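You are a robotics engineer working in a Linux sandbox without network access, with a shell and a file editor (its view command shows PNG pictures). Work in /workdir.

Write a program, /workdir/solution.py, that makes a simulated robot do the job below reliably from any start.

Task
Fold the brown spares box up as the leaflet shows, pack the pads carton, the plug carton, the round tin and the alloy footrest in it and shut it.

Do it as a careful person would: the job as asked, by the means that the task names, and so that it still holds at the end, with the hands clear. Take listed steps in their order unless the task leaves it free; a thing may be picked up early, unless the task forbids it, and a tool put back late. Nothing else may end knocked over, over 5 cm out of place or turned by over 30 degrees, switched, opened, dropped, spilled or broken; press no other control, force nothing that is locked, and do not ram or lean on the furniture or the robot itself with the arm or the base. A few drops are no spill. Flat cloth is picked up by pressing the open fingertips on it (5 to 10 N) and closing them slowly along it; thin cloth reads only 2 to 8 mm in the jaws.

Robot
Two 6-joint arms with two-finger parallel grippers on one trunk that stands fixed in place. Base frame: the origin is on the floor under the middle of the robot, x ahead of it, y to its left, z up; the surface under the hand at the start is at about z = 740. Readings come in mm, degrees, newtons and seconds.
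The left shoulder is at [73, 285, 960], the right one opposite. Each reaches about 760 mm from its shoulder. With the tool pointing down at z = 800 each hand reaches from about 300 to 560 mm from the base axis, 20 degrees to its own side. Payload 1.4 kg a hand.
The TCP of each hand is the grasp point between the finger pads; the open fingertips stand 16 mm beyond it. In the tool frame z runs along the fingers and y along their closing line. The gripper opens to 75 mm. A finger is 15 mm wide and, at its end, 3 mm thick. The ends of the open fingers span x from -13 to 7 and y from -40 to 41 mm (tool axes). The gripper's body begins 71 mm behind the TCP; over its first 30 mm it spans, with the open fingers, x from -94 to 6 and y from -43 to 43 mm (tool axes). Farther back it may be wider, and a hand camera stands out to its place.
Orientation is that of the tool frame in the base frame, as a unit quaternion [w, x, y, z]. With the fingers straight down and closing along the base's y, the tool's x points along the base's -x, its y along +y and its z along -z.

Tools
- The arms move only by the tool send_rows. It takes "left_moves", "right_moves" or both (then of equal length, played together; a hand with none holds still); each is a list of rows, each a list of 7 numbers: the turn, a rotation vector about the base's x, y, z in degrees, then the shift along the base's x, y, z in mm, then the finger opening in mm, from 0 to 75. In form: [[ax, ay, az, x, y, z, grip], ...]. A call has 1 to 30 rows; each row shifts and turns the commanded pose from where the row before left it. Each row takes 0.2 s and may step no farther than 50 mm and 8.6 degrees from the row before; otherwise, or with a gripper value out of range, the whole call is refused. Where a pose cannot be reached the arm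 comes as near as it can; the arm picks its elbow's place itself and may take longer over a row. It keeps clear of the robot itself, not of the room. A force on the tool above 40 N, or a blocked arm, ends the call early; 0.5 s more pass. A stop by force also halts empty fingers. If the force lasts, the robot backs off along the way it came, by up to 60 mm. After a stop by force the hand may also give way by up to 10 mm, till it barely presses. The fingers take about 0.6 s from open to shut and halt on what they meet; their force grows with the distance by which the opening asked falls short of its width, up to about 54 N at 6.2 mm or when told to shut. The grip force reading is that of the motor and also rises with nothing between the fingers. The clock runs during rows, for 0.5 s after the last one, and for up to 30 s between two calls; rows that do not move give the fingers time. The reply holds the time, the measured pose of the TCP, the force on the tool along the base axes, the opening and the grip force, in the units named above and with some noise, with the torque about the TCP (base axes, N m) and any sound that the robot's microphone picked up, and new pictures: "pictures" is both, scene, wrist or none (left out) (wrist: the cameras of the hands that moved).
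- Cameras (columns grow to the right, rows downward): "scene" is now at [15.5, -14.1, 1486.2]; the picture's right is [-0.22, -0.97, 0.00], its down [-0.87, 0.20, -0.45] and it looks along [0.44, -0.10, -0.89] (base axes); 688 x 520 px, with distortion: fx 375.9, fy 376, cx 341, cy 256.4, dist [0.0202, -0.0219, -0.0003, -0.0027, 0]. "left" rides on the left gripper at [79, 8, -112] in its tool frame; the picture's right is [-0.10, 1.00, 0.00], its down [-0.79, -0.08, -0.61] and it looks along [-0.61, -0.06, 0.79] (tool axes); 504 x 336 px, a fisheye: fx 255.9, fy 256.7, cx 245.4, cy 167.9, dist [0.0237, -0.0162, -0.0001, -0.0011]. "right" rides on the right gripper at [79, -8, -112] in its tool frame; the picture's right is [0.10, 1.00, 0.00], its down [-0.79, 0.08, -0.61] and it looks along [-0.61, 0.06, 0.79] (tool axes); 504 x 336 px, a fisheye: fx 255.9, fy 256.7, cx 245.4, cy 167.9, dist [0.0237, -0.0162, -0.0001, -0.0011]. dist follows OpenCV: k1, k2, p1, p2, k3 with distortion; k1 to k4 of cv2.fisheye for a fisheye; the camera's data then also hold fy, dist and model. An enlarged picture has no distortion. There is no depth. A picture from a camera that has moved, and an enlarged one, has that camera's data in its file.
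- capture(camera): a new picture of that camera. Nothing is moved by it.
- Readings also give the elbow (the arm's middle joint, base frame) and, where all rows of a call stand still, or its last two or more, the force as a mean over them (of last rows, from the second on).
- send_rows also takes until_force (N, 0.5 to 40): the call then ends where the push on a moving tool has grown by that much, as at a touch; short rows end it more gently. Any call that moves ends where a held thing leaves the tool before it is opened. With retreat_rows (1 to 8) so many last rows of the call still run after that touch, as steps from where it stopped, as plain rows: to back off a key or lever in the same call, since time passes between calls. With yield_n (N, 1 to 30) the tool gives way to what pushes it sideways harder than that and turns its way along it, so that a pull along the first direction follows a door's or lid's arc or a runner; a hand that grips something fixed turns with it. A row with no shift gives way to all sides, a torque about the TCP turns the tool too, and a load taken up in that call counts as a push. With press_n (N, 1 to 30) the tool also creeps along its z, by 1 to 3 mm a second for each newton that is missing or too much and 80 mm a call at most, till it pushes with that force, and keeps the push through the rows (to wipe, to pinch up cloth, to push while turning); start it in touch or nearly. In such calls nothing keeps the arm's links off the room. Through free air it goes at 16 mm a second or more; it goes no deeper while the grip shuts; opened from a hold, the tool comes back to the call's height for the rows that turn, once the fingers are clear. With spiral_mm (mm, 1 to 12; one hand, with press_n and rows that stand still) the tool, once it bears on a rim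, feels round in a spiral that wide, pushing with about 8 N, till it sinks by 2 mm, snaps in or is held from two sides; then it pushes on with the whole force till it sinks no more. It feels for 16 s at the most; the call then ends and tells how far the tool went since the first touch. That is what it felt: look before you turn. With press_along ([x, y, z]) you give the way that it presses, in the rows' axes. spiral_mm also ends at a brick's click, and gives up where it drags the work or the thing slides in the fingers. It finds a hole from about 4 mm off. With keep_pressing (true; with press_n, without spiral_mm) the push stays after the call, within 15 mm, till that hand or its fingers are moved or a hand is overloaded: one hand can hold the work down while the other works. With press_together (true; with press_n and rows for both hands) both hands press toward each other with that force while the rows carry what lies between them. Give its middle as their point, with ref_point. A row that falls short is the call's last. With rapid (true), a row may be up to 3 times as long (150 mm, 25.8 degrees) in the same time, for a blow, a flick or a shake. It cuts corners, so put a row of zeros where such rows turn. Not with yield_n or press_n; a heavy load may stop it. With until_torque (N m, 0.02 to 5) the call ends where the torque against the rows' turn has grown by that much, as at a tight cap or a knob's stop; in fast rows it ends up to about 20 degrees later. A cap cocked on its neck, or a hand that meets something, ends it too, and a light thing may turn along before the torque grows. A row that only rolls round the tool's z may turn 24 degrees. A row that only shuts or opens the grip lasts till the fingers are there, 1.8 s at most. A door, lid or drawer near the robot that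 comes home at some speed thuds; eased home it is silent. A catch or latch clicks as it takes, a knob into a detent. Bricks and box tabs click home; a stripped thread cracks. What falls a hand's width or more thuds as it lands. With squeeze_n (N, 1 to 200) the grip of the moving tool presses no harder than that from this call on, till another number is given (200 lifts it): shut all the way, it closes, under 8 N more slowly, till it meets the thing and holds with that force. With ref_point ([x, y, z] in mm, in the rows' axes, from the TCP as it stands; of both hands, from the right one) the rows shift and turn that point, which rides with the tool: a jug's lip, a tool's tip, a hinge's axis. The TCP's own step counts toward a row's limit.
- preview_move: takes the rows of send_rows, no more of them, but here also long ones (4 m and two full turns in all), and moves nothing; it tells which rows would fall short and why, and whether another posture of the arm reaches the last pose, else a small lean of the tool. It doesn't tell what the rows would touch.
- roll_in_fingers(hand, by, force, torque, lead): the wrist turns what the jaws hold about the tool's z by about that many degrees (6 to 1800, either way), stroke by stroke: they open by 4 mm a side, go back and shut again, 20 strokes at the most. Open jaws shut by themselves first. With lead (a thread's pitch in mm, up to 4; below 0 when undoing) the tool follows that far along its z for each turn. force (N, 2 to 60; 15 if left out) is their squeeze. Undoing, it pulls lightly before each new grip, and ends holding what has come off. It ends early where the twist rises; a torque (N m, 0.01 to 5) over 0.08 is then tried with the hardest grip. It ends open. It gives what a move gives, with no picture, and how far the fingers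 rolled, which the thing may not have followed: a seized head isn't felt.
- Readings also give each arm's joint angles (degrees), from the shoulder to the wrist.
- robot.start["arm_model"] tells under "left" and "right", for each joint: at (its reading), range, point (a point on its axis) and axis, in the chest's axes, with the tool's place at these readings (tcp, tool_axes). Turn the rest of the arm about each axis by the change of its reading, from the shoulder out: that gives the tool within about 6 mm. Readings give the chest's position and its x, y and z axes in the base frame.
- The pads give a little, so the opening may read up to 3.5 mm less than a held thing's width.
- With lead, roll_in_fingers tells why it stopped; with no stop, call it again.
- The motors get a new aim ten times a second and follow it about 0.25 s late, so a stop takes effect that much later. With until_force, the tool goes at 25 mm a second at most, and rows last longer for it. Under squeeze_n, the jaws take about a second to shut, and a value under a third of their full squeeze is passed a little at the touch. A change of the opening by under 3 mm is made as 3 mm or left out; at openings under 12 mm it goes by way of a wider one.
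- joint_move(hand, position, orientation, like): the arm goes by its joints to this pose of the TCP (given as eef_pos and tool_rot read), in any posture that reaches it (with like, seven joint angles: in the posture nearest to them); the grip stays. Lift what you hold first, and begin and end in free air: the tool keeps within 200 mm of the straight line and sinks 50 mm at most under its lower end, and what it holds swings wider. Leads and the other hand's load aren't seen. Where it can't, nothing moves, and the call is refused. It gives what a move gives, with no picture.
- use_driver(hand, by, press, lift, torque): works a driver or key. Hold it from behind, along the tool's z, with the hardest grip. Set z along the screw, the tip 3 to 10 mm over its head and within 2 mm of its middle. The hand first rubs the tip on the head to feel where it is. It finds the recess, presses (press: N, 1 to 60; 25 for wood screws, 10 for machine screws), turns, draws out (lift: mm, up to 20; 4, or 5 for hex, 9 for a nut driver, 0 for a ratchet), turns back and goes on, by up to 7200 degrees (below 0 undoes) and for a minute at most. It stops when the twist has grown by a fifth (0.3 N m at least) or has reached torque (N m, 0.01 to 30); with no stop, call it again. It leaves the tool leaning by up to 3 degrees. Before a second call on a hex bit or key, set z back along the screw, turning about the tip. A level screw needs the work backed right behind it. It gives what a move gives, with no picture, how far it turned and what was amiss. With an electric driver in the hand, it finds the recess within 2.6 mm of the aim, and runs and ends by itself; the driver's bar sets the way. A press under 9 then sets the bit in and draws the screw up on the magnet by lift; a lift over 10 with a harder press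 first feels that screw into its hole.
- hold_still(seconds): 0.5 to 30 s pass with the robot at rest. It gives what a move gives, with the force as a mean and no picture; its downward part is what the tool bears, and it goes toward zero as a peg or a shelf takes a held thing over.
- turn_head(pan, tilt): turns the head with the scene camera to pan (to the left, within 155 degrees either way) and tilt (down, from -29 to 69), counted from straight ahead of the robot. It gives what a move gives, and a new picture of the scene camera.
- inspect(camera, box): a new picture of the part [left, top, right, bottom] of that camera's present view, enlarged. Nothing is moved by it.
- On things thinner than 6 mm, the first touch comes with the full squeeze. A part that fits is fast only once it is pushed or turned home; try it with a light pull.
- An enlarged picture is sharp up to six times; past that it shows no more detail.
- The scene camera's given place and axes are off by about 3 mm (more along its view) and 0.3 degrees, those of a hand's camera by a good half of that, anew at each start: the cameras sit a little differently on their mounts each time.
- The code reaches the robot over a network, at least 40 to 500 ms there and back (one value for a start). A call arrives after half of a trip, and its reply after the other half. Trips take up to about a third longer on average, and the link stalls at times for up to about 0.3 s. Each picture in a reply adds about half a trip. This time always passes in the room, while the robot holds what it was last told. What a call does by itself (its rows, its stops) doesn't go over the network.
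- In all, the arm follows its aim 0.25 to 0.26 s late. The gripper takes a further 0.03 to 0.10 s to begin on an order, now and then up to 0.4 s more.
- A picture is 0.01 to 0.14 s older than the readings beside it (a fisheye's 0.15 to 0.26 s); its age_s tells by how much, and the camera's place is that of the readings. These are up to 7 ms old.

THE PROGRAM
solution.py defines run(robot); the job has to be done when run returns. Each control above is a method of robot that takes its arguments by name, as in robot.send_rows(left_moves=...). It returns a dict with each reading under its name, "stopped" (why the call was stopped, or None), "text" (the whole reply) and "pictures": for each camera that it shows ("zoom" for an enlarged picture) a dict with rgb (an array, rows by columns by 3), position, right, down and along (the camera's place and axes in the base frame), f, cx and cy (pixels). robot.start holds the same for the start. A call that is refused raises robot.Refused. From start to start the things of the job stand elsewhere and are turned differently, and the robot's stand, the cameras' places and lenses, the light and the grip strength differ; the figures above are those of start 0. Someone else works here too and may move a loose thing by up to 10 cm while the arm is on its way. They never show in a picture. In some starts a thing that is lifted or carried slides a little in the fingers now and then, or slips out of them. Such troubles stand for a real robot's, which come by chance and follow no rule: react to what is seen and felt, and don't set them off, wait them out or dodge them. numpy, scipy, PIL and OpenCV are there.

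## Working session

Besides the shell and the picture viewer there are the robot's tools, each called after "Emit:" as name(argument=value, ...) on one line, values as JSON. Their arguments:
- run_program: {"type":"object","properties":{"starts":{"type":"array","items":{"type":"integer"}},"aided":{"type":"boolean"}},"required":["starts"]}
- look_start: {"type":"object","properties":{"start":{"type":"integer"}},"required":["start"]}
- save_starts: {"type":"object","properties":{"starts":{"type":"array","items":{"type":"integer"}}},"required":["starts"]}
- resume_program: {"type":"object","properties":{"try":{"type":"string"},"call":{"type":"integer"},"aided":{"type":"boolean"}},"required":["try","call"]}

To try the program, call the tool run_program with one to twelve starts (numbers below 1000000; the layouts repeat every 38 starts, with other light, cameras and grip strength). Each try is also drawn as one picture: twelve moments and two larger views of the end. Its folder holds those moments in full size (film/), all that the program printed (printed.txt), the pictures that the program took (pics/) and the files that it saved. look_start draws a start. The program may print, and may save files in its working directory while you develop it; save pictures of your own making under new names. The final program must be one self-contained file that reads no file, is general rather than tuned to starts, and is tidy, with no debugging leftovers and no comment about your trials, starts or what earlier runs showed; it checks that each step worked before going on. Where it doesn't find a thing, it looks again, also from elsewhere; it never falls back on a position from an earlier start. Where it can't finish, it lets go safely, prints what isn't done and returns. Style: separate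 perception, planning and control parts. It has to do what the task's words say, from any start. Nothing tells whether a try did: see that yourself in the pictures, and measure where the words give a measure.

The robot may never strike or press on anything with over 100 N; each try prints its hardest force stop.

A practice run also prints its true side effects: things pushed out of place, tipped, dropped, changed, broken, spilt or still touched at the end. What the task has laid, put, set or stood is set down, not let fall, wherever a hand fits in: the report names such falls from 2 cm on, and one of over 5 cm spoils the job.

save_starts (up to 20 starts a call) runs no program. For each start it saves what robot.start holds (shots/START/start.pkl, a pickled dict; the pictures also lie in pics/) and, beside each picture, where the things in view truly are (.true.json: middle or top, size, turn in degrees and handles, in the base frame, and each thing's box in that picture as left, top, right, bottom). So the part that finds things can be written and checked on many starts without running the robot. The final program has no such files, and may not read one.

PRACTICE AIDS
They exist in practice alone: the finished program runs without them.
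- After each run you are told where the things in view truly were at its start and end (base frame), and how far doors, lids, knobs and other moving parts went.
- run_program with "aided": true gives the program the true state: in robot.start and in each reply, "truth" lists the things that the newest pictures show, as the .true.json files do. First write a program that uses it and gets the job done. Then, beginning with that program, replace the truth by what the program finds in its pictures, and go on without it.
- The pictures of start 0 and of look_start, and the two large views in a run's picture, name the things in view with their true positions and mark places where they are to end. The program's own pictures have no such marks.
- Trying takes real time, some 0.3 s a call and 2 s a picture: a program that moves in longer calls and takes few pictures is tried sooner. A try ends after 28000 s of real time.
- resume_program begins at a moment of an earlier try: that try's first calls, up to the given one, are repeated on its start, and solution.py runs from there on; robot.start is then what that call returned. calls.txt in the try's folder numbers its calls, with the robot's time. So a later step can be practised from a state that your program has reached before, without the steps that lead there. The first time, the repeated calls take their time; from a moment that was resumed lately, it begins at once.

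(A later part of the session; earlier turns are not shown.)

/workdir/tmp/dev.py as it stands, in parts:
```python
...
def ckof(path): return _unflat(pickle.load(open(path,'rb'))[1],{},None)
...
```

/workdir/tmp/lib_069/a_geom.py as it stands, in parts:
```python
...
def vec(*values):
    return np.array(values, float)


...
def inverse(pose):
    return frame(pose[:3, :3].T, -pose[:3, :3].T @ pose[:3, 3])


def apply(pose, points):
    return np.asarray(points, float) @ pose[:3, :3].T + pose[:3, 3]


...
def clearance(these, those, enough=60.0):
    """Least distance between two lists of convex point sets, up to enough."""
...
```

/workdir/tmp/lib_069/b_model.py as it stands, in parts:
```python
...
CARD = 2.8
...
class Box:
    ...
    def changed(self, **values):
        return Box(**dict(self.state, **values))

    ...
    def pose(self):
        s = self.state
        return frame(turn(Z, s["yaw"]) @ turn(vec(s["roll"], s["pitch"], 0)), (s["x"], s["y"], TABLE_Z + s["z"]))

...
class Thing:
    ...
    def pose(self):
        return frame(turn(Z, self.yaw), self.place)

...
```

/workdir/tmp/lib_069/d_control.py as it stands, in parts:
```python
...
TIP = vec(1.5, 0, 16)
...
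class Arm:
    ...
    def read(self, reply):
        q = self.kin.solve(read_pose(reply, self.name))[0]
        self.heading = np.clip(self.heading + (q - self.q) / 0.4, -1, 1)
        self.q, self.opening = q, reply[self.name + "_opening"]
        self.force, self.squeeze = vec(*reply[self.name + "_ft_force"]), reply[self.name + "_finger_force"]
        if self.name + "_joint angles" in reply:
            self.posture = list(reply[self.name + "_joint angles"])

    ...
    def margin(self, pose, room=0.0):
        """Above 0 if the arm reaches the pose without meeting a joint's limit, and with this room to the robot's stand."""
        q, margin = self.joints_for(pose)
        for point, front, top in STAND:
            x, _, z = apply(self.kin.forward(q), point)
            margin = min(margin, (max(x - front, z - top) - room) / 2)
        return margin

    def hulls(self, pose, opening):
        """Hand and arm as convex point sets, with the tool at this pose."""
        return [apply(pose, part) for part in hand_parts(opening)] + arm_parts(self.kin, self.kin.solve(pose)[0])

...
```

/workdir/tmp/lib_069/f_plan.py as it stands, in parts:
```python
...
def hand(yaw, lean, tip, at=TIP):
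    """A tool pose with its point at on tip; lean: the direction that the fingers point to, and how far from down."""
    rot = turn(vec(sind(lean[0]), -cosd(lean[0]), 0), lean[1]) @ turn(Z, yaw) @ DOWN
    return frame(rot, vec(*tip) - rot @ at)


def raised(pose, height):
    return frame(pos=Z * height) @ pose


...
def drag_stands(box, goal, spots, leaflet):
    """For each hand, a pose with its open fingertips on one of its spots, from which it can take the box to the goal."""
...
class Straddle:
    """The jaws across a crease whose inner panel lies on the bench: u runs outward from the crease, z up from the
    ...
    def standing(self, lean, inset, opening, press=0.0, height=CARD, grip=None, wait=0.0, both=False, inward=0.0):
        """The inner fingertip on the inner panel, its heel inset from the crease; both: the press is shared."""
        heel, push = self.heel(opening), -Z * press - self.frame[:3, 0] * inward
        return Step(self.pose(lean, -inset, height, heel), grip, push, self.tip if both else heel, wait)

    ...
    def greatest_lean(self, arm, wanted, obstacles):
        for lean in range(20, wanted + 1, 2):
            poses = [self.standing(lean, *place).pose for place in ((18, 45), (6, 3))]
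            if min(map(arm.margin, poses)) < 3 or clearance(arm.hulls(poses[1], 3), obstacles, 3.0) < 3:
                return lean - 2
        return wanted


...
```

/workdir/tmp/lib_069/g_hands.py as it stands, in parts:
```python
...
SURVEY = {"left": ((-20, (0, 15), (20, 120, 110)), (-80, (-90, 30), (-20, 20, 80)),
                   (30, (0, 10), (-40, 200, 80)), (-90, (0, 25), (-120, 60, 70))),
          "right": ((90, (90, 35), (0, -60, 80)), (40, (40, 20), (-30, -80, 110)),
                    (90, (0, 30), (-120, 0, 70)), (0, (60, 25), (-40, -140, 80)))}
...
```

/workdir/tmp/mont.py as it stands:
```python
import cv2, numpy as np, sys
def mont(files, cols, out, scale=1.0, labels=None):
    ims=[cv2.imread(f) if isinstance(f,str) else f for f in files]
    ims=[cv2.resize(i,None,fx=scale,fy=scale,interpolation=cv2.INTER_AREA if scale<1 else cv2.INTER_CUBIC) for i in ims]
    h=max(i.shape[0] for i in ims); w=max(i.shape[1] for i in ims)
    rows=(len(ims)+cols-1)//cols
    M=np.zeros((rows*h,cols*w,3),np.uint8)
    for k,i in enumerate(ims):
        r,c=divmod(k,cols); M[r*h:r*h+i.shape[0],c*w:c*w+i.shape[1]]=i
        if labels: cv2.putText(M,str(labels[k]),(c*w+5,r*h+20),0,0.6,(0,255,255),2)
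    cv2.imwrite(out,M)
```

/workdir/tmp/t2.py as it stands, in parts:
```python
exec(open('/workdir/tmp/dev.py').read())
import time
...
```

```bash
cd /workdir && cat > tmp/t3.py <<'E'
exec(open('/workdir/tmp/dev.py').read())
job=ckof('runs/069_start81/ck_3_86.pkl'); arm=job.left
for x,y,yaw in ((380,129,7.2),(368,150,7),(368,150,0),(368,150,-7),(380,132,-7),(385,140,10),(360,165,7),(360,165,-7),(350,150,7),(345,165,-7),(360,185,0),(378,155,8)):
    b=job.box.changed(x=x,y=y,yaw=yaw); jaw=Straddle(b,'inner',0,-X)
    P=[jaw.standing(0,25,75,height=75),jaw.standing(-5,13,75,height=60),jaw.standing(-6.5,13,75,height=12),jaw.standing(-6.5,13,75),jaw.standing(0,12,68,height=50),jaw.standing(48,3,45)]
    print(x,y,yaw,[round(arm.margin(p.pose),1) for p in P], jaw.greatest_lean(arm,48,job.leaflet))
job=ckof('runs/069_start76/ck_2_40.pkl'); job.eyes.box=job.box.changed(x=378,y=115,yaw=45.3)
box=job.box; yaw,lean,tip=SURVEY['right'][1]; rp=hand(yaw,lean,box.pose[:3,3]+tip)
for swing in (-24,):
  for b0 in (45.3,33,21):
    box=box.changed(yaw=b0)
    goal=box.changed(x=375,y=125,yaw=box['yaw']+swing); across=(0,50,-50,90,-90)
    st=drag_stands(box,goal,{job.left:[vec(dx,115,CARD) for dx in across],job.right:[vec(dx,-100,CARD) for dx in across]},job.leaflet)
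    L,R=st[job.left],st[job.right]; m=goal.pose@inverse(box.pose)
    print(b0,apply(L,TIP).round(),apply(R,TIP).round(),'to survey',clearance(job.left.hulls(raised(L,75),75),job.right.hulls(rp,75),80),'pair',clearance(job.left.hulls(L,75),job.right.hulls(R,75),120),'end',clearance(job.left.hulls(m@L,75),job.right.hulls(m@R,75),120), [round(a.margin(p)) for a,p in st.items()])
E
python3 tmp/t3.py; sed -n 58,66p runs/069_start76/calls.txt; head -c 1200 runs/069_start97/stops.txt | tail -c 300; grep -a -A12 "^far_wing" runs/069_start97/stops.txt | cut -c1-200 | head -30
```

```text
380 129 7.2 [np.float64(6.6), np.float64(-4.0), np.float64(-3.3), np.float64(-3.0), np.float64(5.6), np.float64(51.0)] 48
368 150 7 [np.float64(17.8), np.float64(7.5), np.float64(8.4), np.float64(8.7), np.float64(17.0), np.float64(50.0)] 48
368 150 0 [np.float64(21.6), np.float64(13.7), np.float64(14.8), np.float64(15.2), np.float64(22.4), np.float64(47.0)] 48
368 150 -7 [np.float64(24.3), np.float64(19.6), np.float64(22.1), np.float64(22.4), np.float64(27.4), np.float64(44.3)] 48
380 132 -7 [np.float64(18.4), np.float64(10.1), np.float64(11.4), np.float64(11.7), np.float64(18.2), np.float64(45.0)] 48
385 140 10 [np.float64(6.3), np.float64(-4.5), np.float64(-3.8), np.float64(-3.5), np.float64(5.2), np.float64(51.5)] 48
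360 165 7 [np.float64(22.8), np.float64(15.4), np.float64(16.4), np.float64(16.7), np.float64(24.7), np.float64(46.6)] 48
360 165 -7 [np.float64(27.5), np.float64(23.6), np.float64(29.6), np.float64(30.6), np.float64(30.8), np.float64(40.3)] 48
350 150 7 [np.float64(22.4), np.float64(14.1), np.float64(15.0), np.float64(15.4), np.float64(23.7), np.float64(41.6)] 48
345 165 -7 [np.float64(29.4), np.float64(25.6), np.float64(25.2), np.float64(25.1), np.float64(26.5), np.float64(32.8)] 48
360 185 0 [np.float64(27.6), np.float64(23.2), np.float64(29.1), np.float64(30.1), np.float64(30.8), np.float64(43.1)] 48
378 155 8 [np.float64(14.8), np.float64(4.6), np.float64(5.4), np.float64(5.8), np.float64(13.9), np.float64(49.8)] 48
45.3 [296. 196. 743.] [449.  45. 744.] to survey 4.5457559437894903e-13 pair 29.648941274002187 end 29.235341334697278 [31, 16]
33 [315. 211. 743.] [432.  31. 744.] to survey 1.1854142745768664e-12 pair 33.49758232973603 end 12.31843079958941 [41, 27]
21 [337. 222. 743.] [414.  22. 743.] to survey 9.889944396266197 pair 26.2129728520182 end 9.006311785864606 [51, 15]
58 165.3 s capture
59 168.1 s send_rows
60 168.3 s capture
61 173.2 s send_rows
62 174.2 s joint_move
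63 176.6 s send_rows
64 179.0 s send_rows
65 181.9 s send_rows
66 185.6 s send_rows
_pos: [398.9, -40.7, 754.5]
left_tool_rot: [-0.014, -0.038, 0.999, 0.02]
left_ft_force: [4.6, -5.1, 23.3]
left_mean force: [4.6, -4.87, 23.47]
left_moment: [0.53, 0.14, -0.09]
left_opening: 47.9
left_finger_force: 16.2
left_joint angles: [41.6, 73.3, 0.0, 40.2, 69.2, 90.5, 46.0]
left_elbow: [264.0, far_wing
t: 987.4
left_eef_pos: [431.9, 145.3, 768.7]
left_tool_rot: [0.276, 0.629, 0.661, 0.302]
left_ft_force: [0.3, 0.9, -1.3]
left_moment: [-0.01, -0.1, -0.01]
left_opening: 40.5
left_finger_force: 1.3
left_joint angles: [39.6, 37.7, 0.0, 133.4, -30.3, 121.0, -58.9]
left_elbow: [199.9, 184.0, 1169.2]
right_eef_pos: [237.9, -485.8, 1005.1]
right_tool_rot: [0.008, 0.004, 1.0, -0.022]
right_ft_force: [0.1, -0.6, 0.4]
```

```bash
cd /workdir; wc -l lib/*.py; cat lib/d_control.py
```

```text
   263 lib/a_geom.py
   162 lib/b_model.py
   317 lib/c_vision.py
   307 lib/d_control.py
   177 lib/e_eyes.py
   326 lib/f_plan.py
   163 lib/g_hands.py
   397 lib/h_fold.py
   150 lib/i_pack.py
   123 lib/j_job.py
  2385 total


# ======================================================================
# Control: the two arms
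# ======================================================================

STIFFNESS = vec(80, 80, 80, 22, 15, 15)
FRICTION_LAG = vec(0.33, 1.1, 0.8, 0.7, 0.55, 0.55)
WRIST_DELAY = vec(0, 0, 0, 0.17, 0.16, 0.13)
LINK_FLEX = 0.11
MOST_GIVE = 12.0
ROW_TIME = 0.2
TIP = vec(1.5, 0, 16)
STAND = (((-44, 0, -60), 232, 930), ((84, 0, -122), 194, 893))


class Failure(Exception):
    """A step cannot be done or did not work."""


class PoseError:
    """Learns how the true tool pose differs from the one read: joint offsets, sag, play, and the seat of base and hand."""

    SPREADS = np.r_[[1.5] * 6, 0.01, 0.08, 0.12, 0.25, 0.4, 0.2, [0.05] * 6, [2.5] * 3, [0.25] * 3, [6.0] * 3,
                    0.4, 0.6, 0.3]
    TYPICAL = np.r_[[0.0] * 6, 0, 0.03, 0.1, 0.35, 0.4, 0, -0.14, -0.03, 0, 0, -0.13, -0.1, [0.0] * 9, 0, -1.1, 0]
    MASSES = ((1, 1, vec(0, 0, 132), 1.5), (2, 2, vec(122, 0, 55), 1.0), (3, 3, vec(50, 0, 20), 0.5),
              (4, 4, vec(0, 0, -40), 0.4), (5, 4, vec(80, 0, -50), 0.7))

    def __init__(self, kin):
        self.kin = kin
        self.mean, self.cov = self.TYPICAL.copy(), np.diag(self.SPREADS ** 2)

    def gravity(self, q):
        motions, torques = self.kin.links(q), np.zeros(6)
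        for link, origin, offset, mass in self.MASSES:
            centre = apply(motions[link], self.kin.points[origin] + offset)
            for j in range(link + 1):
                axis, arm = motions[j][:3, :3] @ self.kin.axes[j], centre - apply(motions[j], self.kin.points[j])
                torques[j] += (axis[1] * arm[0] - axis[0] * arm[1]) * 9.81e-3 * mass
        return torques

    def basis(self, q, heading):
        jac, tool = self.kin.jacobian(q), self.kin.forward(q)
        swing = np.radians(np.cross(np.eye(3), tool[:3, 3] - self.kin.base)).T
        return np.c_[jac, jac * self.gravity(q), jac * heading, np.kron(np.eye(2), tool[:3, :3]),
                     np.block([[np.eye(3), swing], [np.zeros((3, 3)), np.eye(3)]])]

    def true_pose(self, q, heading):
        """The joints' share of the error is applied exactly, the seats' share to first order."""
        m = self.mean
        tool = self.kin.forward(q + m[:6] + m[6:12] * self.gravity(q) + m[12:18] * heading)
        return frame(pos=m[24:27]) @ about(self.kin.base, m[27:30], 1.0) @ tool @ frame(turn(m[21:24]), m[18:21])

    def spreads(self, q):
        basis = self.basis(q, np.zeros(6))
        variance = np.diag(basis @ self.cov @ basis.T)
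        return np.sqrt(variance[:3].max()) + 1.0, np.sqrt(variance[3:].max()) + 0.3

    def learn(self, q, heading, seen, cov, centre, doubt):
        """seen: the tool's pose as a picture of the box gives it; doubt: covariance of the box's x, y and yaw.
        Returns the box's share of the miss and the doubt that is left, or None if the miss is past belief."""
        expected, size = self.true_pose(q, heading), len(self.mean)
        miss = np.r_[seen[:3, 3] - expected[:3, 3], rotvec(seen[:3, :3] @ expected[:3, :3].T)]
        swing = np.r_[np.radians(np.cross(Z, seen[:3, 3] - centre)), Z]
        basis = np.c_[self.basis(q, heading), -np.eye(6)[:, :2], -swing]
        prior = block_diag(self.cov, doubt)
        noise = cov + np.diag([0.6 ** 2] * 3 + [0.12 ** 2] * 3)
        weight = np.linalg.inv(basis @ prior @ basis.T + noise)
        gain = prior @ basis.T @ weight
        step, left = gain @ miss, prior - gain @ basis @ prior
        LAST["chi"] = miss @ weight @ miss, (step[size:] / np.sqrt(np.diag(doubt) + 1e-6)).round(1)  # dev
        if np.linalg.norm(step[size:size + 2]) > 5 + 3 * np.sqrt(doubt[0, 0]):
            return None
        self.mean, self.cov = self.mean + step[:size], left[:size, :size]
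        return step[size:], left[size:, size:]


def read_pose(reply, name):
    w, x, y, z = reply[name + "_tool_rot"]
    return frame(Rotation.from_quat([x, y, z, w]).as_matrix(), reply[name + "_eef_pos"])


class Arm:
    """One arm's state: what it was told (aim), what it is meant to reach (goal) and where it truly is (pose)."""

    def __init__(self, name, start):
        self.name, self.side = name, 1 if name == "left" else -1
        self.kin = Kinematics(start["arm_model"][name], vec(*start["chest position"]))
        self.error = PoseError(self.kin)
        self.mount = inverse(read_pose(start, name)) @ View(start["pictures"][name]).given
        self.heading, self.trim = np.zeros((2, 6))
        self.stand_room = 8.0
        self.q = self.kin.solve(read_pose(start, name))[0]
        self.read(start)
        self.grip = float(np.clip(self.opening, 0, 75))
        self.forget_aim()

    def read(self, reply):
        q = self.kin.solve(read_pose(reply, self.name))[0]
        self.heading = np.clip(self.heading + (q - self.q) / 0.4, -1, 1)
        self.q, self.opening = q, reply[self.name + "_opening"]
        self.force, self.squeeze = vec(*reply[self.name + "_ft_force"]), reply[self.name + "_finger_force"]
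        if self.name + "_joint angles" in reply:
            self.posture = list(reply[self.name + "_joint angles"])

    def forget_aim(self):
        """After a stop the robot holds the pose that it has reached."""
        self.aim, self.goal_q, self.goal = self.kin.forward(self.q), self.q, self.pose
        self.lead, self.push = np.zeros((2, 6))

    @property
    def pose(self):
        return self.error.true_pose(self.q, self.heading)

    def point(self, at):
        """Where a point of the tool truly is, with the links bent by the present push."""
        return apply(self.error.true_pose(self.q - LINK_FLEX * self.give(self.q, self.push), self.heading), at)

    @property
    def miss(self):
        """Where the fingertips are, from where they are meant to be."""
        return self.point(TIP) - apply(self.goal, TIP)

    def joints_for(self, pose):
        """The readings at which the tool truly has this pose."""
        wanted = pose
        for _ in range(3):
            q, margin = self.kin.solve(wanted)
            wanted = pose @ inverse(self.error.true_pose(q, np.zeros(6))) @ self.kin.forward(q)
        return self.kin.solve(wanted)

    def margin(self, pose, room=0.0):
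        """Above 0 if the arm reaches the pose without meeting a joint's limit, and with this room to the robot's stand."""
        q, margin = self.joints_for(pose)
        for point, front, top in STAND:
            x, _, z = apply(self.kin.forward(q), point)
            margin = min(margin, (max(x - front, z - top) - room) / 2)
        return margin

    def hulls(self, pose, opening):
        """Hand and arm as convex point sets, with the tool at this pose."""
        return [apply(pose, part) for part in hand_parts(opening)] + arm_parts(self.kin, self.kin.solve(pose)[0])

    def give(self, q, push):
        """By how many degrees the joints yield while the tool exerts this force (N) and torque (N m)."""
        jac = self.kin.jacobian(q)
        give = np.degrees((np.degrees(jac[:3].T @ push[:3]) / 1000 + jac[3:].T @ push[3:]) / STIFFNESS)
        return give / max(1.0, np.abs(give).max() / MOST_GIVE)

    def shortfall(self, play=2.0):
        """By how far the fingertips fall short of their goal, and the further push that would make up for it."""
        short = -self.miss
        lever = self.goal[:3, :3] @ TIP
        jac = self.kin.jacobian(self.q)
        swing = np.degrees(jac[:3]) + np.cross(jac[3:].T, lever).T
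        force = np.linalg.solve(swing / STIFFNESS @ swing.T / 1000, short - np.clip(short, -play, play))
        return np.linalg.norm(short), np.r_[force, np.cross(lever, force) / 1000]

    def sample(self, steps, speed, loose=False):
        """Joint angles, opening and push for each row along straight legs between the waypoints.
        loose: what is out of reach is only come near to."""
        samples, pose, grip, push = [], self.goal, self.grip, self.push
        for step in steps:
            shift, angle = distance(pose, step.pose)
            target = grip if step.grip is None else step.grip
            count = int(np.ceil(max(shift / (ROW_TIME * speed), angle / min(6.0, 0.06 * speed), abs(target - grip) / 25,
                                    np.linalg.norm((step.push - push)[:3]) / 4, step.wait / ROW_TIME, 0.5) - 1e-6))
            for share in np.arange(1, count + 1) / count:
                q, margin = self.joints_for(blend(pose, step.pose, share))
                if margin < -1 and not loose:
                    raise Failure("the %s arm cannot reach %s" % (self.name, np.round(step.pose[:3, 3])))
                q = np.clip(q, *self.kin.limits.T)
                samples.append((q, grip + (target - grip) * share, push + (step.push - push) * share))
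            pose, grip, push = step.pose, target, step.push
        return samples

    def swing(self, poses, grip, speed):
        """Samples that go from pose to pose by the joints."""
        samples, q = [], self.goal_q
        for pose in poses:
            target, margin = self.joints_for(pose)
            if margin < -1:
                raise Failure("the %s arm cannot reach %s" % (self.name, np.round(pose[:3, 3])))
            shift, angle = distance(self.kin.forward(q), self.kin.forward(target))
            count = int(max(shift / (ROW_TIME * speed), angle / 7, np.abs(target - q).max() / 7)) + 1
            samples += [(q + (target - q) * share, grip, np.zeros(6)) for share in np.arange(1, count + 1) / count]
            q = target
        return samples

    def rows(self, samples):
        """The samples as rows, led ahead by the friction's lag, the wrist's delay and the yield under the push."""
        rows, samples = [], samples + samples[-1:]
        for n, (q, self.grip, self.push) in enumerate(samples):
            rate = (samples[min(n + 1, len(samples) - 1)][0] - self.goal_q) / (2 * ROW_TIME)
            self.lead = np.clip(self.lead + (q - self.goal_q) / 0.15, -1, 1)
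            self.goal_q = q
            command = q + FRICTION_LAG * self.lead + WRIST_DELAY * rate + self.trim
            command += (1 + LINK_FLEX) * self.give(q, self.push)
            aim = self.kin.forward(np.clip(command, *self.kin.limits.T))
            row = np.r_[rotvec(aim[:3, :3] @ self.aim[:3, :3].T), aim[:3, 3] - self.aim[:3, 3]]
            row /= max(1.0, np.linalg.norm(row[:3]) / 8.55, np.linalg.norm(row[3:]) / 49.5)
            self.aim = frame(turn(row[:3]) @ self.aim[:3, :3], self.aim[:3, 3] + row[3:])
            rows.append([*map(float, row), float(np.clip(self.grip, 0, 75))])
        self.goal = self.error.true_pose(self.goal_q, np.zeros(6))
        return rows


class Step:
    """A waypoint: true tool pose, finger opening (None: unchanged), the force that the tool's point at pushes with
    (or force and torque about the TCP), and the least time for the leg."""

    def __init__(self, pose, grip=None, push=(0, 0, 0), at=(0, 0, 16), wait=0.0):
        self.pose, self.grip, self.wait = pose, grip, wait
        self.push = push if len(push) == 6 else np.r_[push, np.cross(pose[:3, :3] @ at, push) / 1000]


class Rig:
    """Sends paths to the robot and keeps both arms' state."""

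    def __init__(self, robot):
        self.robot = robot
        self.left, self.right = Arm("left", robot.start), Arm("right", robot.start)
        self.arms = (self.left, self.right)
        self.reply, self.heard = robot.start, ""

    def other(self, arm):
        return self.right if arm is self.left else self.left

    def take(self, reply):
        self.reply = reply
        self.heard += "".join(line for line in reply.get("text", "").splitlines() if line.startswith("heard"))
        for arm in self.arms:
            if arm.name + "_eef_pos" in reply:
                arm.read(reply)
        return reply

    def move(self, arm, *steps, **options):
        return self.move_both({arm: steps}, **options)

    def move_both(self, paths, speed=150.0, free=False, loose=False, **options):
        """Follow the waypoints at speed mm a second; free: they end in free air, where the miss trims the joints.
        Returns why the robot stopped early, or None."""
        return self.play({arm: arm.sample([s if isinstance(s, Step) else Step(s) for s in steps], speed, loose)
                          for arm, steps in paths.items()}, free, **options)

    def insist(self, arm, step, **options):
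        """Card that shifts in the jaws stops a call: go on to the waypoint all the same."""
        for _ in range(3):
            stop = self.move(arm, step, **options)
            if "left the tool" not in (stop or ""):
                return stop
        return None

    def follow(self, arm, steps, speed=80.0, within=5.5, most=8.0):
        """Go from waypoint to waypoint against a load that is not well known: push on by what the arm falls short."""
        extra = np.zeros(6)
        for step in steps:
            for _ in range(2):
                stop = self.insist(arm, Step(step.pose, step.grip, step.push + extra, wait=step.wait), speed=speed)
                tell(self, "  follow %s" % extra[:3].round(), arm, self.ref)  # dev
                if stop:
                    return stop
                short, push = arm.shortfall()
                extra = 0.8 * extra + 0.8 * push
                extra /= max(1.0, np.linalg.norm(extra[:3]) / most)
                if short < within:
                    break
            if short > 3 * within:
                return "blocked"
        return None

    ref = None  # dev

    def play(self, plans, free=False, **options):
        length = max(len(samples) for samples in plans.values())
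        for part in np.array_split(np.arange(length), int(np.ceil(length / 29))):
            moves = {arm.name + "_moves": arm.rows([samples[min(n, len(samples) - 1)] for n in part])
                     for arm, samples in plans.items()}
            reply = self.take(self.robot.send_rows(**moves, **options))
            if reply["stopped"]:
                for arm in self.arms:
                    arm.forget_aim()
                return reply["stopped"]
            if "out of reach" in reply["text"]:
                log("OUT OF REACH", [v for k, v in reply.items() if "out of reach" in k])  # dev
                for arm in plans:
                    arm.stand_room = min(16.0, arm.stand_room + 4)
                return self.hold_measured(plans)
        for arm in plans if free else ():
            arm.trim = np.clip(arm.trim + 0.3 * np.clip(arm.goal_q - arm.q, -0.8, 0.8), -1.0, 1.0)
        return None

    def hold_measured(self, arms, rise=15.0):
        """After a call that fell short the aim is not known: set it anew a little above the present pose."""
        for arm in arms:
            pose = frame(pos=Z * rise) @ arm.kin.forward(arm.q)
            x, y, z, w = Rotation.from_matrix(pose[:3, :3]).as_quat()
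            try:
                self.take(self.robot.joint_move(hand=arm.name, position=pose[:3, 3].tolist(), orientation=[w, x, y, z],
                                                like=arm.posture))
            except self.robot.Refused as refusal:
                log("REFUSED", refusal)  # dev
                pose = arm.kin.forward(arm.q)
            arm.forget_aim()
            arm.aim = pose
        return "out of reach"
```

```bash
cd /workdir; cat lib/h_fold.py
```

```text
# ======================================================================
# The job: folding
# ======================================================================

LOCKED = dict(front=90.0, top=90.0, inner=90.0, near=89.0, far=89.0, near_front=90.0, far_front=90.0)
SHUT = dict(back=90.0, lid=90.0, flap=90.0, near_back=90.0, far_back=90.0, near_wing=90.0, far_wing=90.0)


class Folder(Worker):
    """Folds the blank up."""

    def stroke(self, arm, jaw, inset, start, lean):
        """The outer pad bears on the panel's edge and carries it up while the hand rolls inward over its heel."""
        steps = []
        for angle in np.linspace(-3, lean, int(lean / 3.5) + 1)[1:]:
            heel = np.interp(angle, (5, 20), (inset, 3))
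            span = jaw.span(angle, heel, start)
            steps.append(jaw.standing(angle, heel, span, 17 - angle / 10, grip=min(arm.grip, span - 15), inward=2))
        self.bear(arm, steps, 22 - lean / 12, speed=70)
        tell(self.rig, " lever %d %.0f" % (lean, span), arm, jaw.frame, jaw.heel(arm.opening))  # dev

    def pinch(self, arm, jaw, inset, lean):
        """Shut the jaws on the half raised panel and bend it far past upright."""
        path = zip(np.linspace(inset, 5, 5), np.linspace(arm.opening - 6, 0, 5))
        self.bear(arm, [jaw.standing(0, u, max(g, 3), 10, grip=g) for u, g in path] + [jaw.standing(0, 5, 3, 10, wait=0.6)],
                  10, squeeze_n=200)
        tell(self.rig, " pinch", arm, jaw.frame, jaw.heel(arm.opening))  # dev
        steps = [jaw.standing(a, 5, 3, 10 + a / 15) for a in np.linspace(0, lean, 8)]
        for step, angle in zip(steps, np.linspace(0, lean, 8)):
            step.push[3:] += jaw.axis * crease_moment(90 + angle, jaw.length) / 1000
        self.bear(arm, steps + steps[-1:] * 2, 14, speed=100)
        tell(self.rig, " bent %d" % lean, arm, jaw.frame, jaw.heel(arm.opening))  # dev

    def lever(self, arm, jaw, start, lean, bend, dip, touch):
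        """Stand across the crease and work the panel further up. At a flat panel the hand leans by dip, so that the outer
        fingertip is on the bench, and slides it up to the edge under the press touch. Returns whether the jaws got the panel
        by its faces."""
        wide = min(75.0, jaw.depth + 24)
        inset = min(13.0, wide - jaw.depth - 7)
        half = inset + 0.42 * jaw.depth - 3
        span = max(half, jaw.span(0, inset, start))
        flat, press = start < 12, 22 if start < 30 else 14
        dip = dip if flat else -1.5
        self.rig.move(arm, jaw.standing(dip, inset, wide, height=60, grip=wide), jaw.standing(dip, inset, wide, height=12), speed=110)
        if flat:
            snug = jaw.standing(dip, inset + 2, span, touch - 2, grip=span, wait=0.6, both=True, inward=4)
            self.bear(arm, [jaw.standing(dip, inset, wide, 3, wait=0.6, both=True)] * 2 + [snug] * 2, touch, speed=40)
            tell(self.rig, " snug %g" % touch, arm, jaw.frame, jaw.heel(arm.opening))  # dev
        self.bear(arm, [jaw.standing(dip, inset, arm.grip, force, wait=0.6, both=flat) for force in (4, press - 5, press - 5)],
                  press, speed=40)
        self.bear(arm, [jaw.standing(dip, inset, span, press - 5, grip=half, wait=0.8, both=flat)] * 2, press, squeeze_n=18)
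        tell(self.rig, " shut %g" % dip, arm, jaw.frame, jaw.heel(arm.opening))  # dev
        pinched = start > 15 and arm.opening < half + 9
        if pinched:
            self.pinch(arm, jaw, inset, min(lean, bend))
        else:
            self.stroke(arm, jaw, inset, start, min(lean, 42) if start < 5 else lean)
        now, inset, wide = np.degrees(np.arcsin(jaw.frame[:3, 0] @ arm.goal[:3, 2])), 6, 40 if pinched else min(wide, 68)
        self.rig.move(arm, jaw.standing(now, inset, wide, min(8.0, -arm.push[2]), grip=wide, wait=0.8), squeeze_n=200)
        self.rig.hold_measured([arm], 8)
        self.rig.move(arm, jaw.standing(min(now, 10 if pinched else 30), inset, wide, height=12),
                      jaw.standing(0, inset + 6, wide, height=50), jaw.standing(0, 25, 75, height=75, grip=75), speed=130, free=True)
        return pinched

    def crease(self, name, along, camera, place, tilt=0.0, bend=58, least=55, room=12.0):
        """With the box at this place, lever a flat panel up till the jaws can take it, and bend it that far past upright,
        so that it stays at least that steep. tilt helps the wrist with that last bend."""
        arm, pinched = self.left, False
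        for n in range(14):
            if self.box[name] >= least + 12 * (not pinched):
                return
            self.bring(*place, 22, room=room)
            self.park(self.right)
            stance = name, along, camera, tilt * (self.box[name] > 30)
            above = Straddle(self.box, *stance).standing(0, 25, 75, height=75).pose
            if max(distance(arm.goal, above)[0] / 30, distance(arm.goal, above)[1] / 10) > 1:
                self.travel(arm, above, 75)
                self.look(arm)
            jaw, start = Straddle(self.box, *stance), self.box[name]
            across = [other for other in ("far", "far_wing") if other != name and self.box[other] > 30 and name.startswith("near")]
            obstacles = self.leaflet + self.box.slabs([panel for other in across for panel in carried(other)])
            lean = jaw.greatest_lean(arm, 58 if start > 30 and bend > 20 else 48, obstacles)
            pinched = self.lever(arm, jaw, start, lean, bend, *((-5, 6), (-5, 18), (-3.5, 5), (-6.5, 10))[n % 4])
            tell(self.rig, name)  # dev
            self.eyes.touched()
            self.look(arm, **{name: (0, 90 if pinched else min(90, start + 48))})
        raise Failure("the %s panel does not stay up" % name)

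    def flatten(self, name, along, spot, press):
        """While the right hand holds the blank at the spot, lay a raised panel over as far as it goes, so that it keeps square."""
        arm, jaw = self.left, Straddle(self.box, name, along, Y)
        reach, outward = jaw.depth - 9, jaw.frame[:3, 0]

        def touch(angle, lean, force):
            pose = jaw.pose(lean, reach * cosd(angle) + 2 * sind(angle), reach * sind(angle) + 3, jaw.heel(0))
            return Step(pose, 0, force * (Z * cosd(angle) - outward * sind(angle)))
        first = jaw.pose(4, reach * cosd(min(self.box[name], 80)) + 16, reach - 4, jaw.heel(0))
        self.travel(arm, raised(first, 40), 0)
        self.hold(self.right, self.box.pose @ hand(0, (90, 28), (*spot, CARD)), 20)
        self.rig.move(arm, first, touch(90, 2, 1), touch(110, -3, 2), touch(128, -9, 4), touch(144, -15, 5), speed=90)
        tell(self.rig, " over", arm, jaw.frame, jaw.heel(0))  # dev
        self.bear(arm, [touch(152, -18, force) for force in (press / 2, *[press - 5] * 4)], press,
                  along=-Z * 0.92 - outward * 0.39, speed=40)
        tell(self.rig, " pressed", arm, jaw.frame, jaw.heel(0))  # dev
        self.rig.hold_measured([arm], 8)
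        self.rig.move(arm, touch(125, -9, 1), touch(100, 0, 0), raised(touch(75, 4, 0).pose, 15), raised(first, 45), speed=120)
        self.lift_off(self.right)
        tell(self.rig, name)  # dev

    def stand_up(self, name, along, spot, press, square):
        """Set a side or a wing upright: crease it, then lay it over."""
        near, y = name.startswith("near"), 120 if PANELS[name].parent == "floor" else -90
        if near:
            self.crease(name, along, Y, (max(400.0, self.bench[0] + 110), y), tilt=20)
        else:
            self.crease(name, along, Y, (372, y), room=50)
        self.flatten(name, along + 22 * (y < 0), spot, press)
        self.eyes.expect(**{name: square})
        self.travel(self.left, Straddle(self.box, name, along + 45, Y).pose(0, -88, 92, TIP))
        self.look(self.left, **{name: (40, square + 10)})
        if self.box[name] < square - 16:
            raise Failure("the %s panel does not keep square" % name)
        self.eyes.expect(**{name: square})

    def ear_stance(self, arm, name):
        """The way of taking an ear that leaves the arm the most room throughout."""
        holder = self.rig.other(arm)
        around = holder.hulls(holder.goal, 0) + self.leaflet

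        def merit(stance):
            poses = [ear_grip(self.box, name, angle, *stance).pose for angle in (12, 40, 75, 110, 152)]
            return min(min(2 * arm.margin(pose), clearance(arm.hulls(pose, 30), around))
                       for pose in poses + [raised(poses[0], 45), raised(poses[2], 45)]) - abs(stance[1]) / 2
        stance = max(((sense, tilt) for sense in (1, -1) for tilt in (0, 14, -14, 22, -22)), key=merit)
        log("  stance", stance, round(merit(stance)))  # dev
        return stance

    def tuck_ear(self, arm, name):
        """Take an ear by its faces and turn it far past square; a front ear that stands out would drag on the front wall."""
        stance, folds = self.ear_stance(arm, name), {}

        def grip(angle):
            return ear_grip(self.box, name, max(12, angle), *stance)
        for _ in range(3):
            self.travel(arm, raised(grip(self.box[name]).pose, 45), 68)
            self.look(arm, **folds)
            start = grip(self.box[name]).pose
            most = max([150] + [angle for angle in (155, 160, 165) if name.endswith("front") and arm.margin(grip(angle).pose) > 2])
            self.rig.move(arm, raised(start, 35), start, speed=90, free=True)
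            self.rig.move(arm, Step(start, 0, wait=0.8))
            tell(self.rig, " got " + name, arm, self.box.pose)  # dev
            if arm.opening > 1:
                self.rig.move(arm, *(grip(a) for a in (*range(30, most + 1, 15), most) if a > self.box[name]), speed=130)
                tell(self.rig, " turned %d " % most + name, arm, self.box.pose)  # dev
            turned = arm.opening > 1 and distance(arm.pose, grip(most).pose)[1] < 25
            if turned:
                self.rig.move(arm, *(grip(angle).pose for angle in range(most - 15, most - 76, -15)), speed=130)
            self.rig.move(arm, Step(arm.goal, 34, wait=0.6), raised(arm.goal, 50), speed=130)
            tell(self.rig, " left " + name)  # dev
            if turned:
                return self.eyes.expect(**{name: 0.52 * most})
            folds = {PANELS[name].parent: (54, 90), name: (-12, 80)}
        raise Failure("the %s ear does not stay in" % name)

    def flatten_ear(self, arm, name):
        """Press a back ear flat on its side, so that it keeps square: the back wall would jam on one that stands out."""
        sweep, shut, leave = ear_fold(self.box, name)
        self.travel(arm, sweep[0].pose, sweep[0].grip)
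        self.rig.move(arm, *sweep[1:], speed=70)
        tell(self.rig, " swept " + name, arm, self.box.pose)  # dev
        self.rig.move(arm, *shut, squeeze_n=18)
        tell(self.rig, " flat " + name, arm, self.box.pose)  # dev
        flat = arm.opening < 13
        self.rig.move(arm, *leave, speed=90, squeeze_n=200)
        tell(self.rig, " left " + name)  # dev
        if not flat:
            raise Failure("the %s ear has not gone flat" % name)
        self.eyes.expect(**{name: 92.0})

    def tuck_ears(self, arm, names, spot):
        """One hand holds the blank down at the spot while the other turns two ears in."""
        holder, names = self.rig.other(arm), [name for name in names if name not in self.done]
        if names:
            self.travel(arm, self.box.pose @ hand(0, (90 * holder.side, 35), (0, 190 * arm.side, 110)), 68)
            self.hold(holder, self.box.pose @ hand(0, (90 * arm.side, 25), (*spot, CARD)), 20)
            for name in names:
                if self.box[name] < 60:
                    self.tuck_ear(arm, name)
                if name.endswith("back"):
                    self.flatten_ear(arm, name)
                self.done.add(name)
            self.lift_off(holder)

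    def raise_front(self):
        """Bend the front wall's crease, so that the wall stays half raised."""
        arm = self.right
        self.travel(arm, front_wedge(self.box)[0].pose, 0)
        self.hold(self.left, self.box.pose @ hand(0, (-90, 20), (-35, 42, CARD)), 20)
        self.look(arm)
        stop = self.rig.move(arm, *front_wedge(self.box), speed=80)
        tell(self.rig, " raised")  # dev
        self.eyes.expect(front=42.0)
        if stop:
            raise Failure("the fingers did not get under the front wall")

    def roll_over(self, arm, steps):
        """Roll the strip down over the ears; where it jams on them, ease off and go again. Returns whether it is down."""
        for _ in range(3):
            self.rig.follow(arm, steps, within=7)
            tell(self.rig, " rolled z %.0f" % (arm.point(TIP)[2] - TABLE_Z), arm, self.rig.ref)  # dev
            if arm.point(TIP)[2] < TABLE_Z + 47:
                return True
            self.rig.move(arm, Step(raised(steps[0].pose, 12), steps[0].grip, wait=1.0), speed=80)
        return False

    def lock(self, arm):
        """With the double wall in the jaws, bear on it with the palm, and vary the squeeze till the tabs find their slots."""
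        tip, self.rig.heard = np.maximum(arm.point(TIP), vec(-np.inf, -np.inf, TABLE_Z + 17)), ""
        self.rig.insist(arm, Step(arm.goal, 0, arm.push, wait=0.6), squeeze_n=9)
        self.rig.insist(arm, hem_press(self.box, tip, 66, 0), speed=70)
        self.rig.insist(arm, hem_press(self.box, tip, 58, 6), speed=70)
        height = np.clip(arm.point(PALM)[2] - TABLE_Z, 58, 70) - 8
        tell(self.rig, " palm 6 z %.0f" % (height + 8), arm, self.rig.ref)  # dev
        for press, squeeze in ((14, 9), (21, 9), (25, 9), (25, 4), (22, 200), (25, 8), (27, 3), (22, 200), (27, 13), (22, 200), (27, 5)):
            self.rig.insist(arm, hem_press(self.box, tip, height, press), speed=70, squeeze_n=squeeze)
            tell(self.rig, " palm %d/%d z %.0f" % (press, squeeze, arm.point(PALM)[2] - TABLE_Z), arm, self.rig.ref)  # dev
            if "click" in self.rig.heard:
                break
        self.rig.insist(arm, hem_press(self.box, tip, height + 8, 0))
        self.rig.move(arm, hem_press(self.box, tip, height + 12, 0, 30), squeeze_n=200)

    def roll_front(self):
        """Stand the front wall up, roll its top and inner wall over the ears and press the tabs in."""
        arm = self.right
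        first = front_roll(self.box)[0][0]
        self.travel(arm, first.pose, first.grip)
        if not self.holder:
            self.hold(self.left, self.box.pose @ hand(0, (-90, 20), (-35, 42, CARD)), 20)
        self.look(arm, front=(0, 70))
        if self.box["front"] < 22:
            raise Failure("the front wall does not stay up")
        enter, rise, roll, shut = front_roll(self.box)
        self.rig.ref = Straddle(self.box, "front", 0, -X).frame  # dev
        if self.rig.move(arm, *enter, *rise, speed=80):
            raise Failure("the jaws did not get over the front wall")
        tell(self.rig, " risen", arm, self.rig.ref)  # dev
        if self.roll_over(arm, roll):
            self.rig.follow(arm, shut, speed=40, within=9)
            self.rig.insist(arm, Step(arm.goal, 0, arm.push, wait=0.8))
            tell(self.rig, " squeezed", arm, self.rig.ref)  # dev
            if 6 < arm.opening < 13:
                self.lock(arm)
        self.rig.move(arm, Step(arm.goal, 36 if arm.opening < 38 else 75, wait=0.6), raised(arm.goal, 70), speed=100, loose=True)
        self.lift_off(self.left)
        tell(self.rig, "front")  # dev

    def press_home(self):
        """Press the double wall's top down from above, so that the tabs go in all the way."""
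        arm = self.right
        self.travel(arm, self.box.pose @ hand(90, (0, 0), (0, -83, 95)), 30)
        self.look(arm)
        top = self.box.pose @ hand(90, (0, 0), (0, -83, 56))
        self.rig.move(arm, raised(top, 25), raised(top, 6), speed=70, free=True)
        for press in (4, 20, 33):
            self.rig.move(arm, Step(top, push=-Z * press, wait=0.4), speed=50)
            tell(self.rig, " hem %d" % press, arm, self.box.pose)  # dev
            if arm.point(TIP)[2] < TABLE_Z + 45:
                break
        self.rig.move(arm, top, raised(top, 45), speed=100)
        tell(self.rig, "hem")  # dev

    def lift_lid(self):
        """Take the lid by its flap and bend the back wall's crease so far that a hand fits under the lid."""
        arm = self.left

        def grip(back, bend=0):
            return flap_grip(self.box, back, self.box["lid"] + bend)
        self.travel(arm, drawn_back(grip(self.box["back"]), 55), 40)
        self.look(arm, flap=(30, 75))
        start = self.box["back"]
        self.rig.move(arm, drawn_back(grip(start), 40), grip(start), speed=80, free=True)
        self.rig.move(arm, Step(grip(start), 0, wait=0.8))
        tell(self.rig, " got flap", arm, self.box.pose)  # dev
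        if arm.opening > 1:
            lift = [Step(grip(back, min(9, back / 2)), push=Z * 1.5) for back in range(8, 49, 8) if back > start]
            self.rig.move(arm, *takewhile(lambda step: arm.margin(step.pose) > 2, lift), speed=110)
            tell(self.rig, " lifted", arm, self.box.pose)  # dev
            self.rig.move(arm, grip(30, 4), grip(21), speed=110)
        self.rig.move(arm, Step(arm.goal, 40, wait=0.6), drawn_back(arm.goal, 55), speed=110)
        tell(self.rig, " let go")  # dev

    def push_lid(self, *rows):
        """Waypoints for the shut fingers that go under the raised lid and then follow it: folds, reach, lean and push."""
        low = max(4.0, self.box["back"] - 14)
        first = frame(pos=self.box.pose[:3, 1] * 75) @ lid_touch(self.box, low, 0, 150, -55).pose
        self.travel(self.left, first, 0)
        return [lid_touch(self.box, back, max(lid, self.box["lid"]), *touch) for back, lid, *touch in
                ((low, 0, 150, -55), *(row for row in rows if row[0] > low + 10))]

    def raise_back(self):
        """Stand the back wall upright, and let it down again as far as it springs."""
        arm = self.left
        self.hold(self.right, self.box.pose @ hand(0, (90, 25), (-20, -20, CARD)), 15)
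        if self.box["back"] < 12:
            self.lift_lid()
            self.eyes.expect(back=20.0)
            self.look(arm, back=(0, 40))
        if self.box["back"] > 6:
            path = self.push_lid((30, 6, 135, -55), (50, 8, 115, -50), (70, 9, 105, -48, 2), (93, 12, 100, -48, 2))
            self.rig.move(arm, *path, speed=110)
            tell(self.rig, " upright", arm)  # dev
            self.rig.move(arm, *(lid_touch(self.box, back, 0, reach, -50, 0) for back, reach in ((70, 105), (48, 115), (30, 140))),
                          speed=130)
            self.rig.move(arm, frame(pos=self.box.pose[:3, 1] * 70) @ arm.goal)
            self.eyes.expect(back=44.0)
        self.lift_off(self.right)
        tell(self.rig, "back")  # dev

    def lower_lid(self):
        """While the right hand steadies the box, the left stands the back wall up and brings the lid half down. A lid that
        has been bent before would fold too soon, so it is pushed close to its crease."""
        box, path = self.box, []
        if box["lid"] < 20:
            path = self.push_lid((50, 8, 110, -48), (70, 10, 95, -48, 1.5, 36), (92, 12, 86, -48, 2.4, 72), (92, 30, 86, -48, 2.8, 72))
        elif box["back"] < 75:
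            path = [lid_touch(box, back, 40, 14, -48, push) for back, push in ((20, 0), (45, 1), (60, 3), (75, 4), (92, 4))]
            self.travel(self.left, raised(path[0].pose, 30), 0)
        else:
            self.travel(self.left, drawn_back(lid_stance(box, 41, 0, 0).pose, 55), 72)
        self.hold(self.right, over_front(box, -16, 60).pose, 12)
        self.rig.move(self.left, *path, lid_stance(box, 41, 2.5, 3), lid_stance(box, 50, 3, 2.5), speed=90)
        tell(self.rig, " half", self.left, box.pose)  # dev
        self.rig.hold_measured([self.right], 8)
        self.holder = None
        self.rig.move(self.right, over_front(box, 15, 78), over_front(box, 45, 90), speed=130)
        if self.left.miss[2] > 14:
            raise Failure("the lid's wings do not go inside")

    def reopen_lid(self):
        """The left hand keeps the back wall up while the right fingers lift the lid again by its flap's edge."""
        box = self.box
        self.rig.move_both({self.left: [lid_stance(box, 52, 3, 3)], self.right: [over_front(box, 50, 85)]}, speed=80)
        self.rig.move(self.right, *(over_front(box, u, z) for u, z in ((45, 45), (9, 48), (7, 68), (-8, 92), (-10, 116), (50, 105))),
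                      speed=90)
        tell(self.rig, " reopened", self.right, box.pose)  # dev

    def steer_flap(self, deeper):
        """The back of the right finger bends the flap well in by its edge; its tip then rides down on the flap's face as the
        left hand lowers the lid. Returns whether the lid came down, with the flap inside the front wall."""
        left, right, box, back = self.left, self.right, self.box, self.box.pose[:3, 1]
        self.rig.move_both({left: [lid_stance(box, 64, 3.5, 1.5)], right: [over_front(box, 40, 80, -15)]}, speed=90, free=True)
        tell(self.rig, " low", left, box.pose)  # dev
        seat, extra = left.miss, 0.0
        for lid, down, u, z, lean, push in FLAP_WAY:
            for _ in range(3):
                if self.rig.move_both({left: [lid_stance(box, lid, down, push + 0.5)],
                                       right: [over_front(box, u - deeper, z, lean, push + extra)]}, speed=50):
                    raise Failure("the hands were stopped at the lid")
                short = max(0.0, (left.miss - seat) @ back) - right.miss @ back
                extra = np.clip(extra + 0.15 * short, -3, 5)
                tell(self.rig, " flap %d/%d short %.0f extra %.1f" % (lid, u, short, extra), right, box.pose)  # dev
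                tell(self.rig, "   left", left, box.pose)  # dev
                if short < 4 or lid > 75:
                    break
            if (left.miss - seat)[2] > 4.5:
                self.rig.move_both({left: [lid_stance(box, 64, 8, 4)], right: [over_front(box, -16, 72, -25, 4)]}, speed=50)
                tell(self.rig, " back up", left, box.pose)  # dev
                return False
        out = frame(pos=right.miss) @ right.goal
        self.rig.move_both({left: [lid_stance(box, 83, 8, 2.5, 55)] * 2,
                            right: [frame(pos=back * -14 + Z * 6) @ out, frame(pos=back * -50 + Z * 20) @ out]}, speed=50)
        tell(self.rig, " out", left, box.pose)  # dev
        self.rig.move(right, over_front(box, 45, 125, -50), speed=110, free=True)
        return np.linalg.norm(left.miss - seat) < 11 and self.eyes.overhang(**SHUT) < 9

    def shut_lid(self):
        """Bring the lid down with its flap inside the front wall, and press it home."""
        self.lower_lid()
        for n, deeper in enumerate((0, 5, -3, 2, 8)):
            if n or self.box["lid"] > 20:
                self.reopen_lid()
            if self.steer_flap(deeper):
                break
        else:
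            raise Failure("the flap does not go inside the front wall")
        box, right = self.box, self.right
        self.rig.move(right, over_front(box, -25, 108, -35), speed=110, free=True)
        for press in (3, 7, 13):
            self.rig.move(right, *[over_front(box, -25, 56, -35, 0, press)] * 2, speed=40)
            tell(self.rig, " home %d" % press, right, box.pose)  # dev
            if right.miss[2] < 0.5:
                break
        self.rig.move(self.left, self.left.goal, drawn_back(self.left.goal, 60), speed=70)
        self.rig.move(right, over_front(box, -25, 58, -35), over_front(box, -10, 120, -35), speed=60)
        tell(self.rig, "shut")  # dev
```

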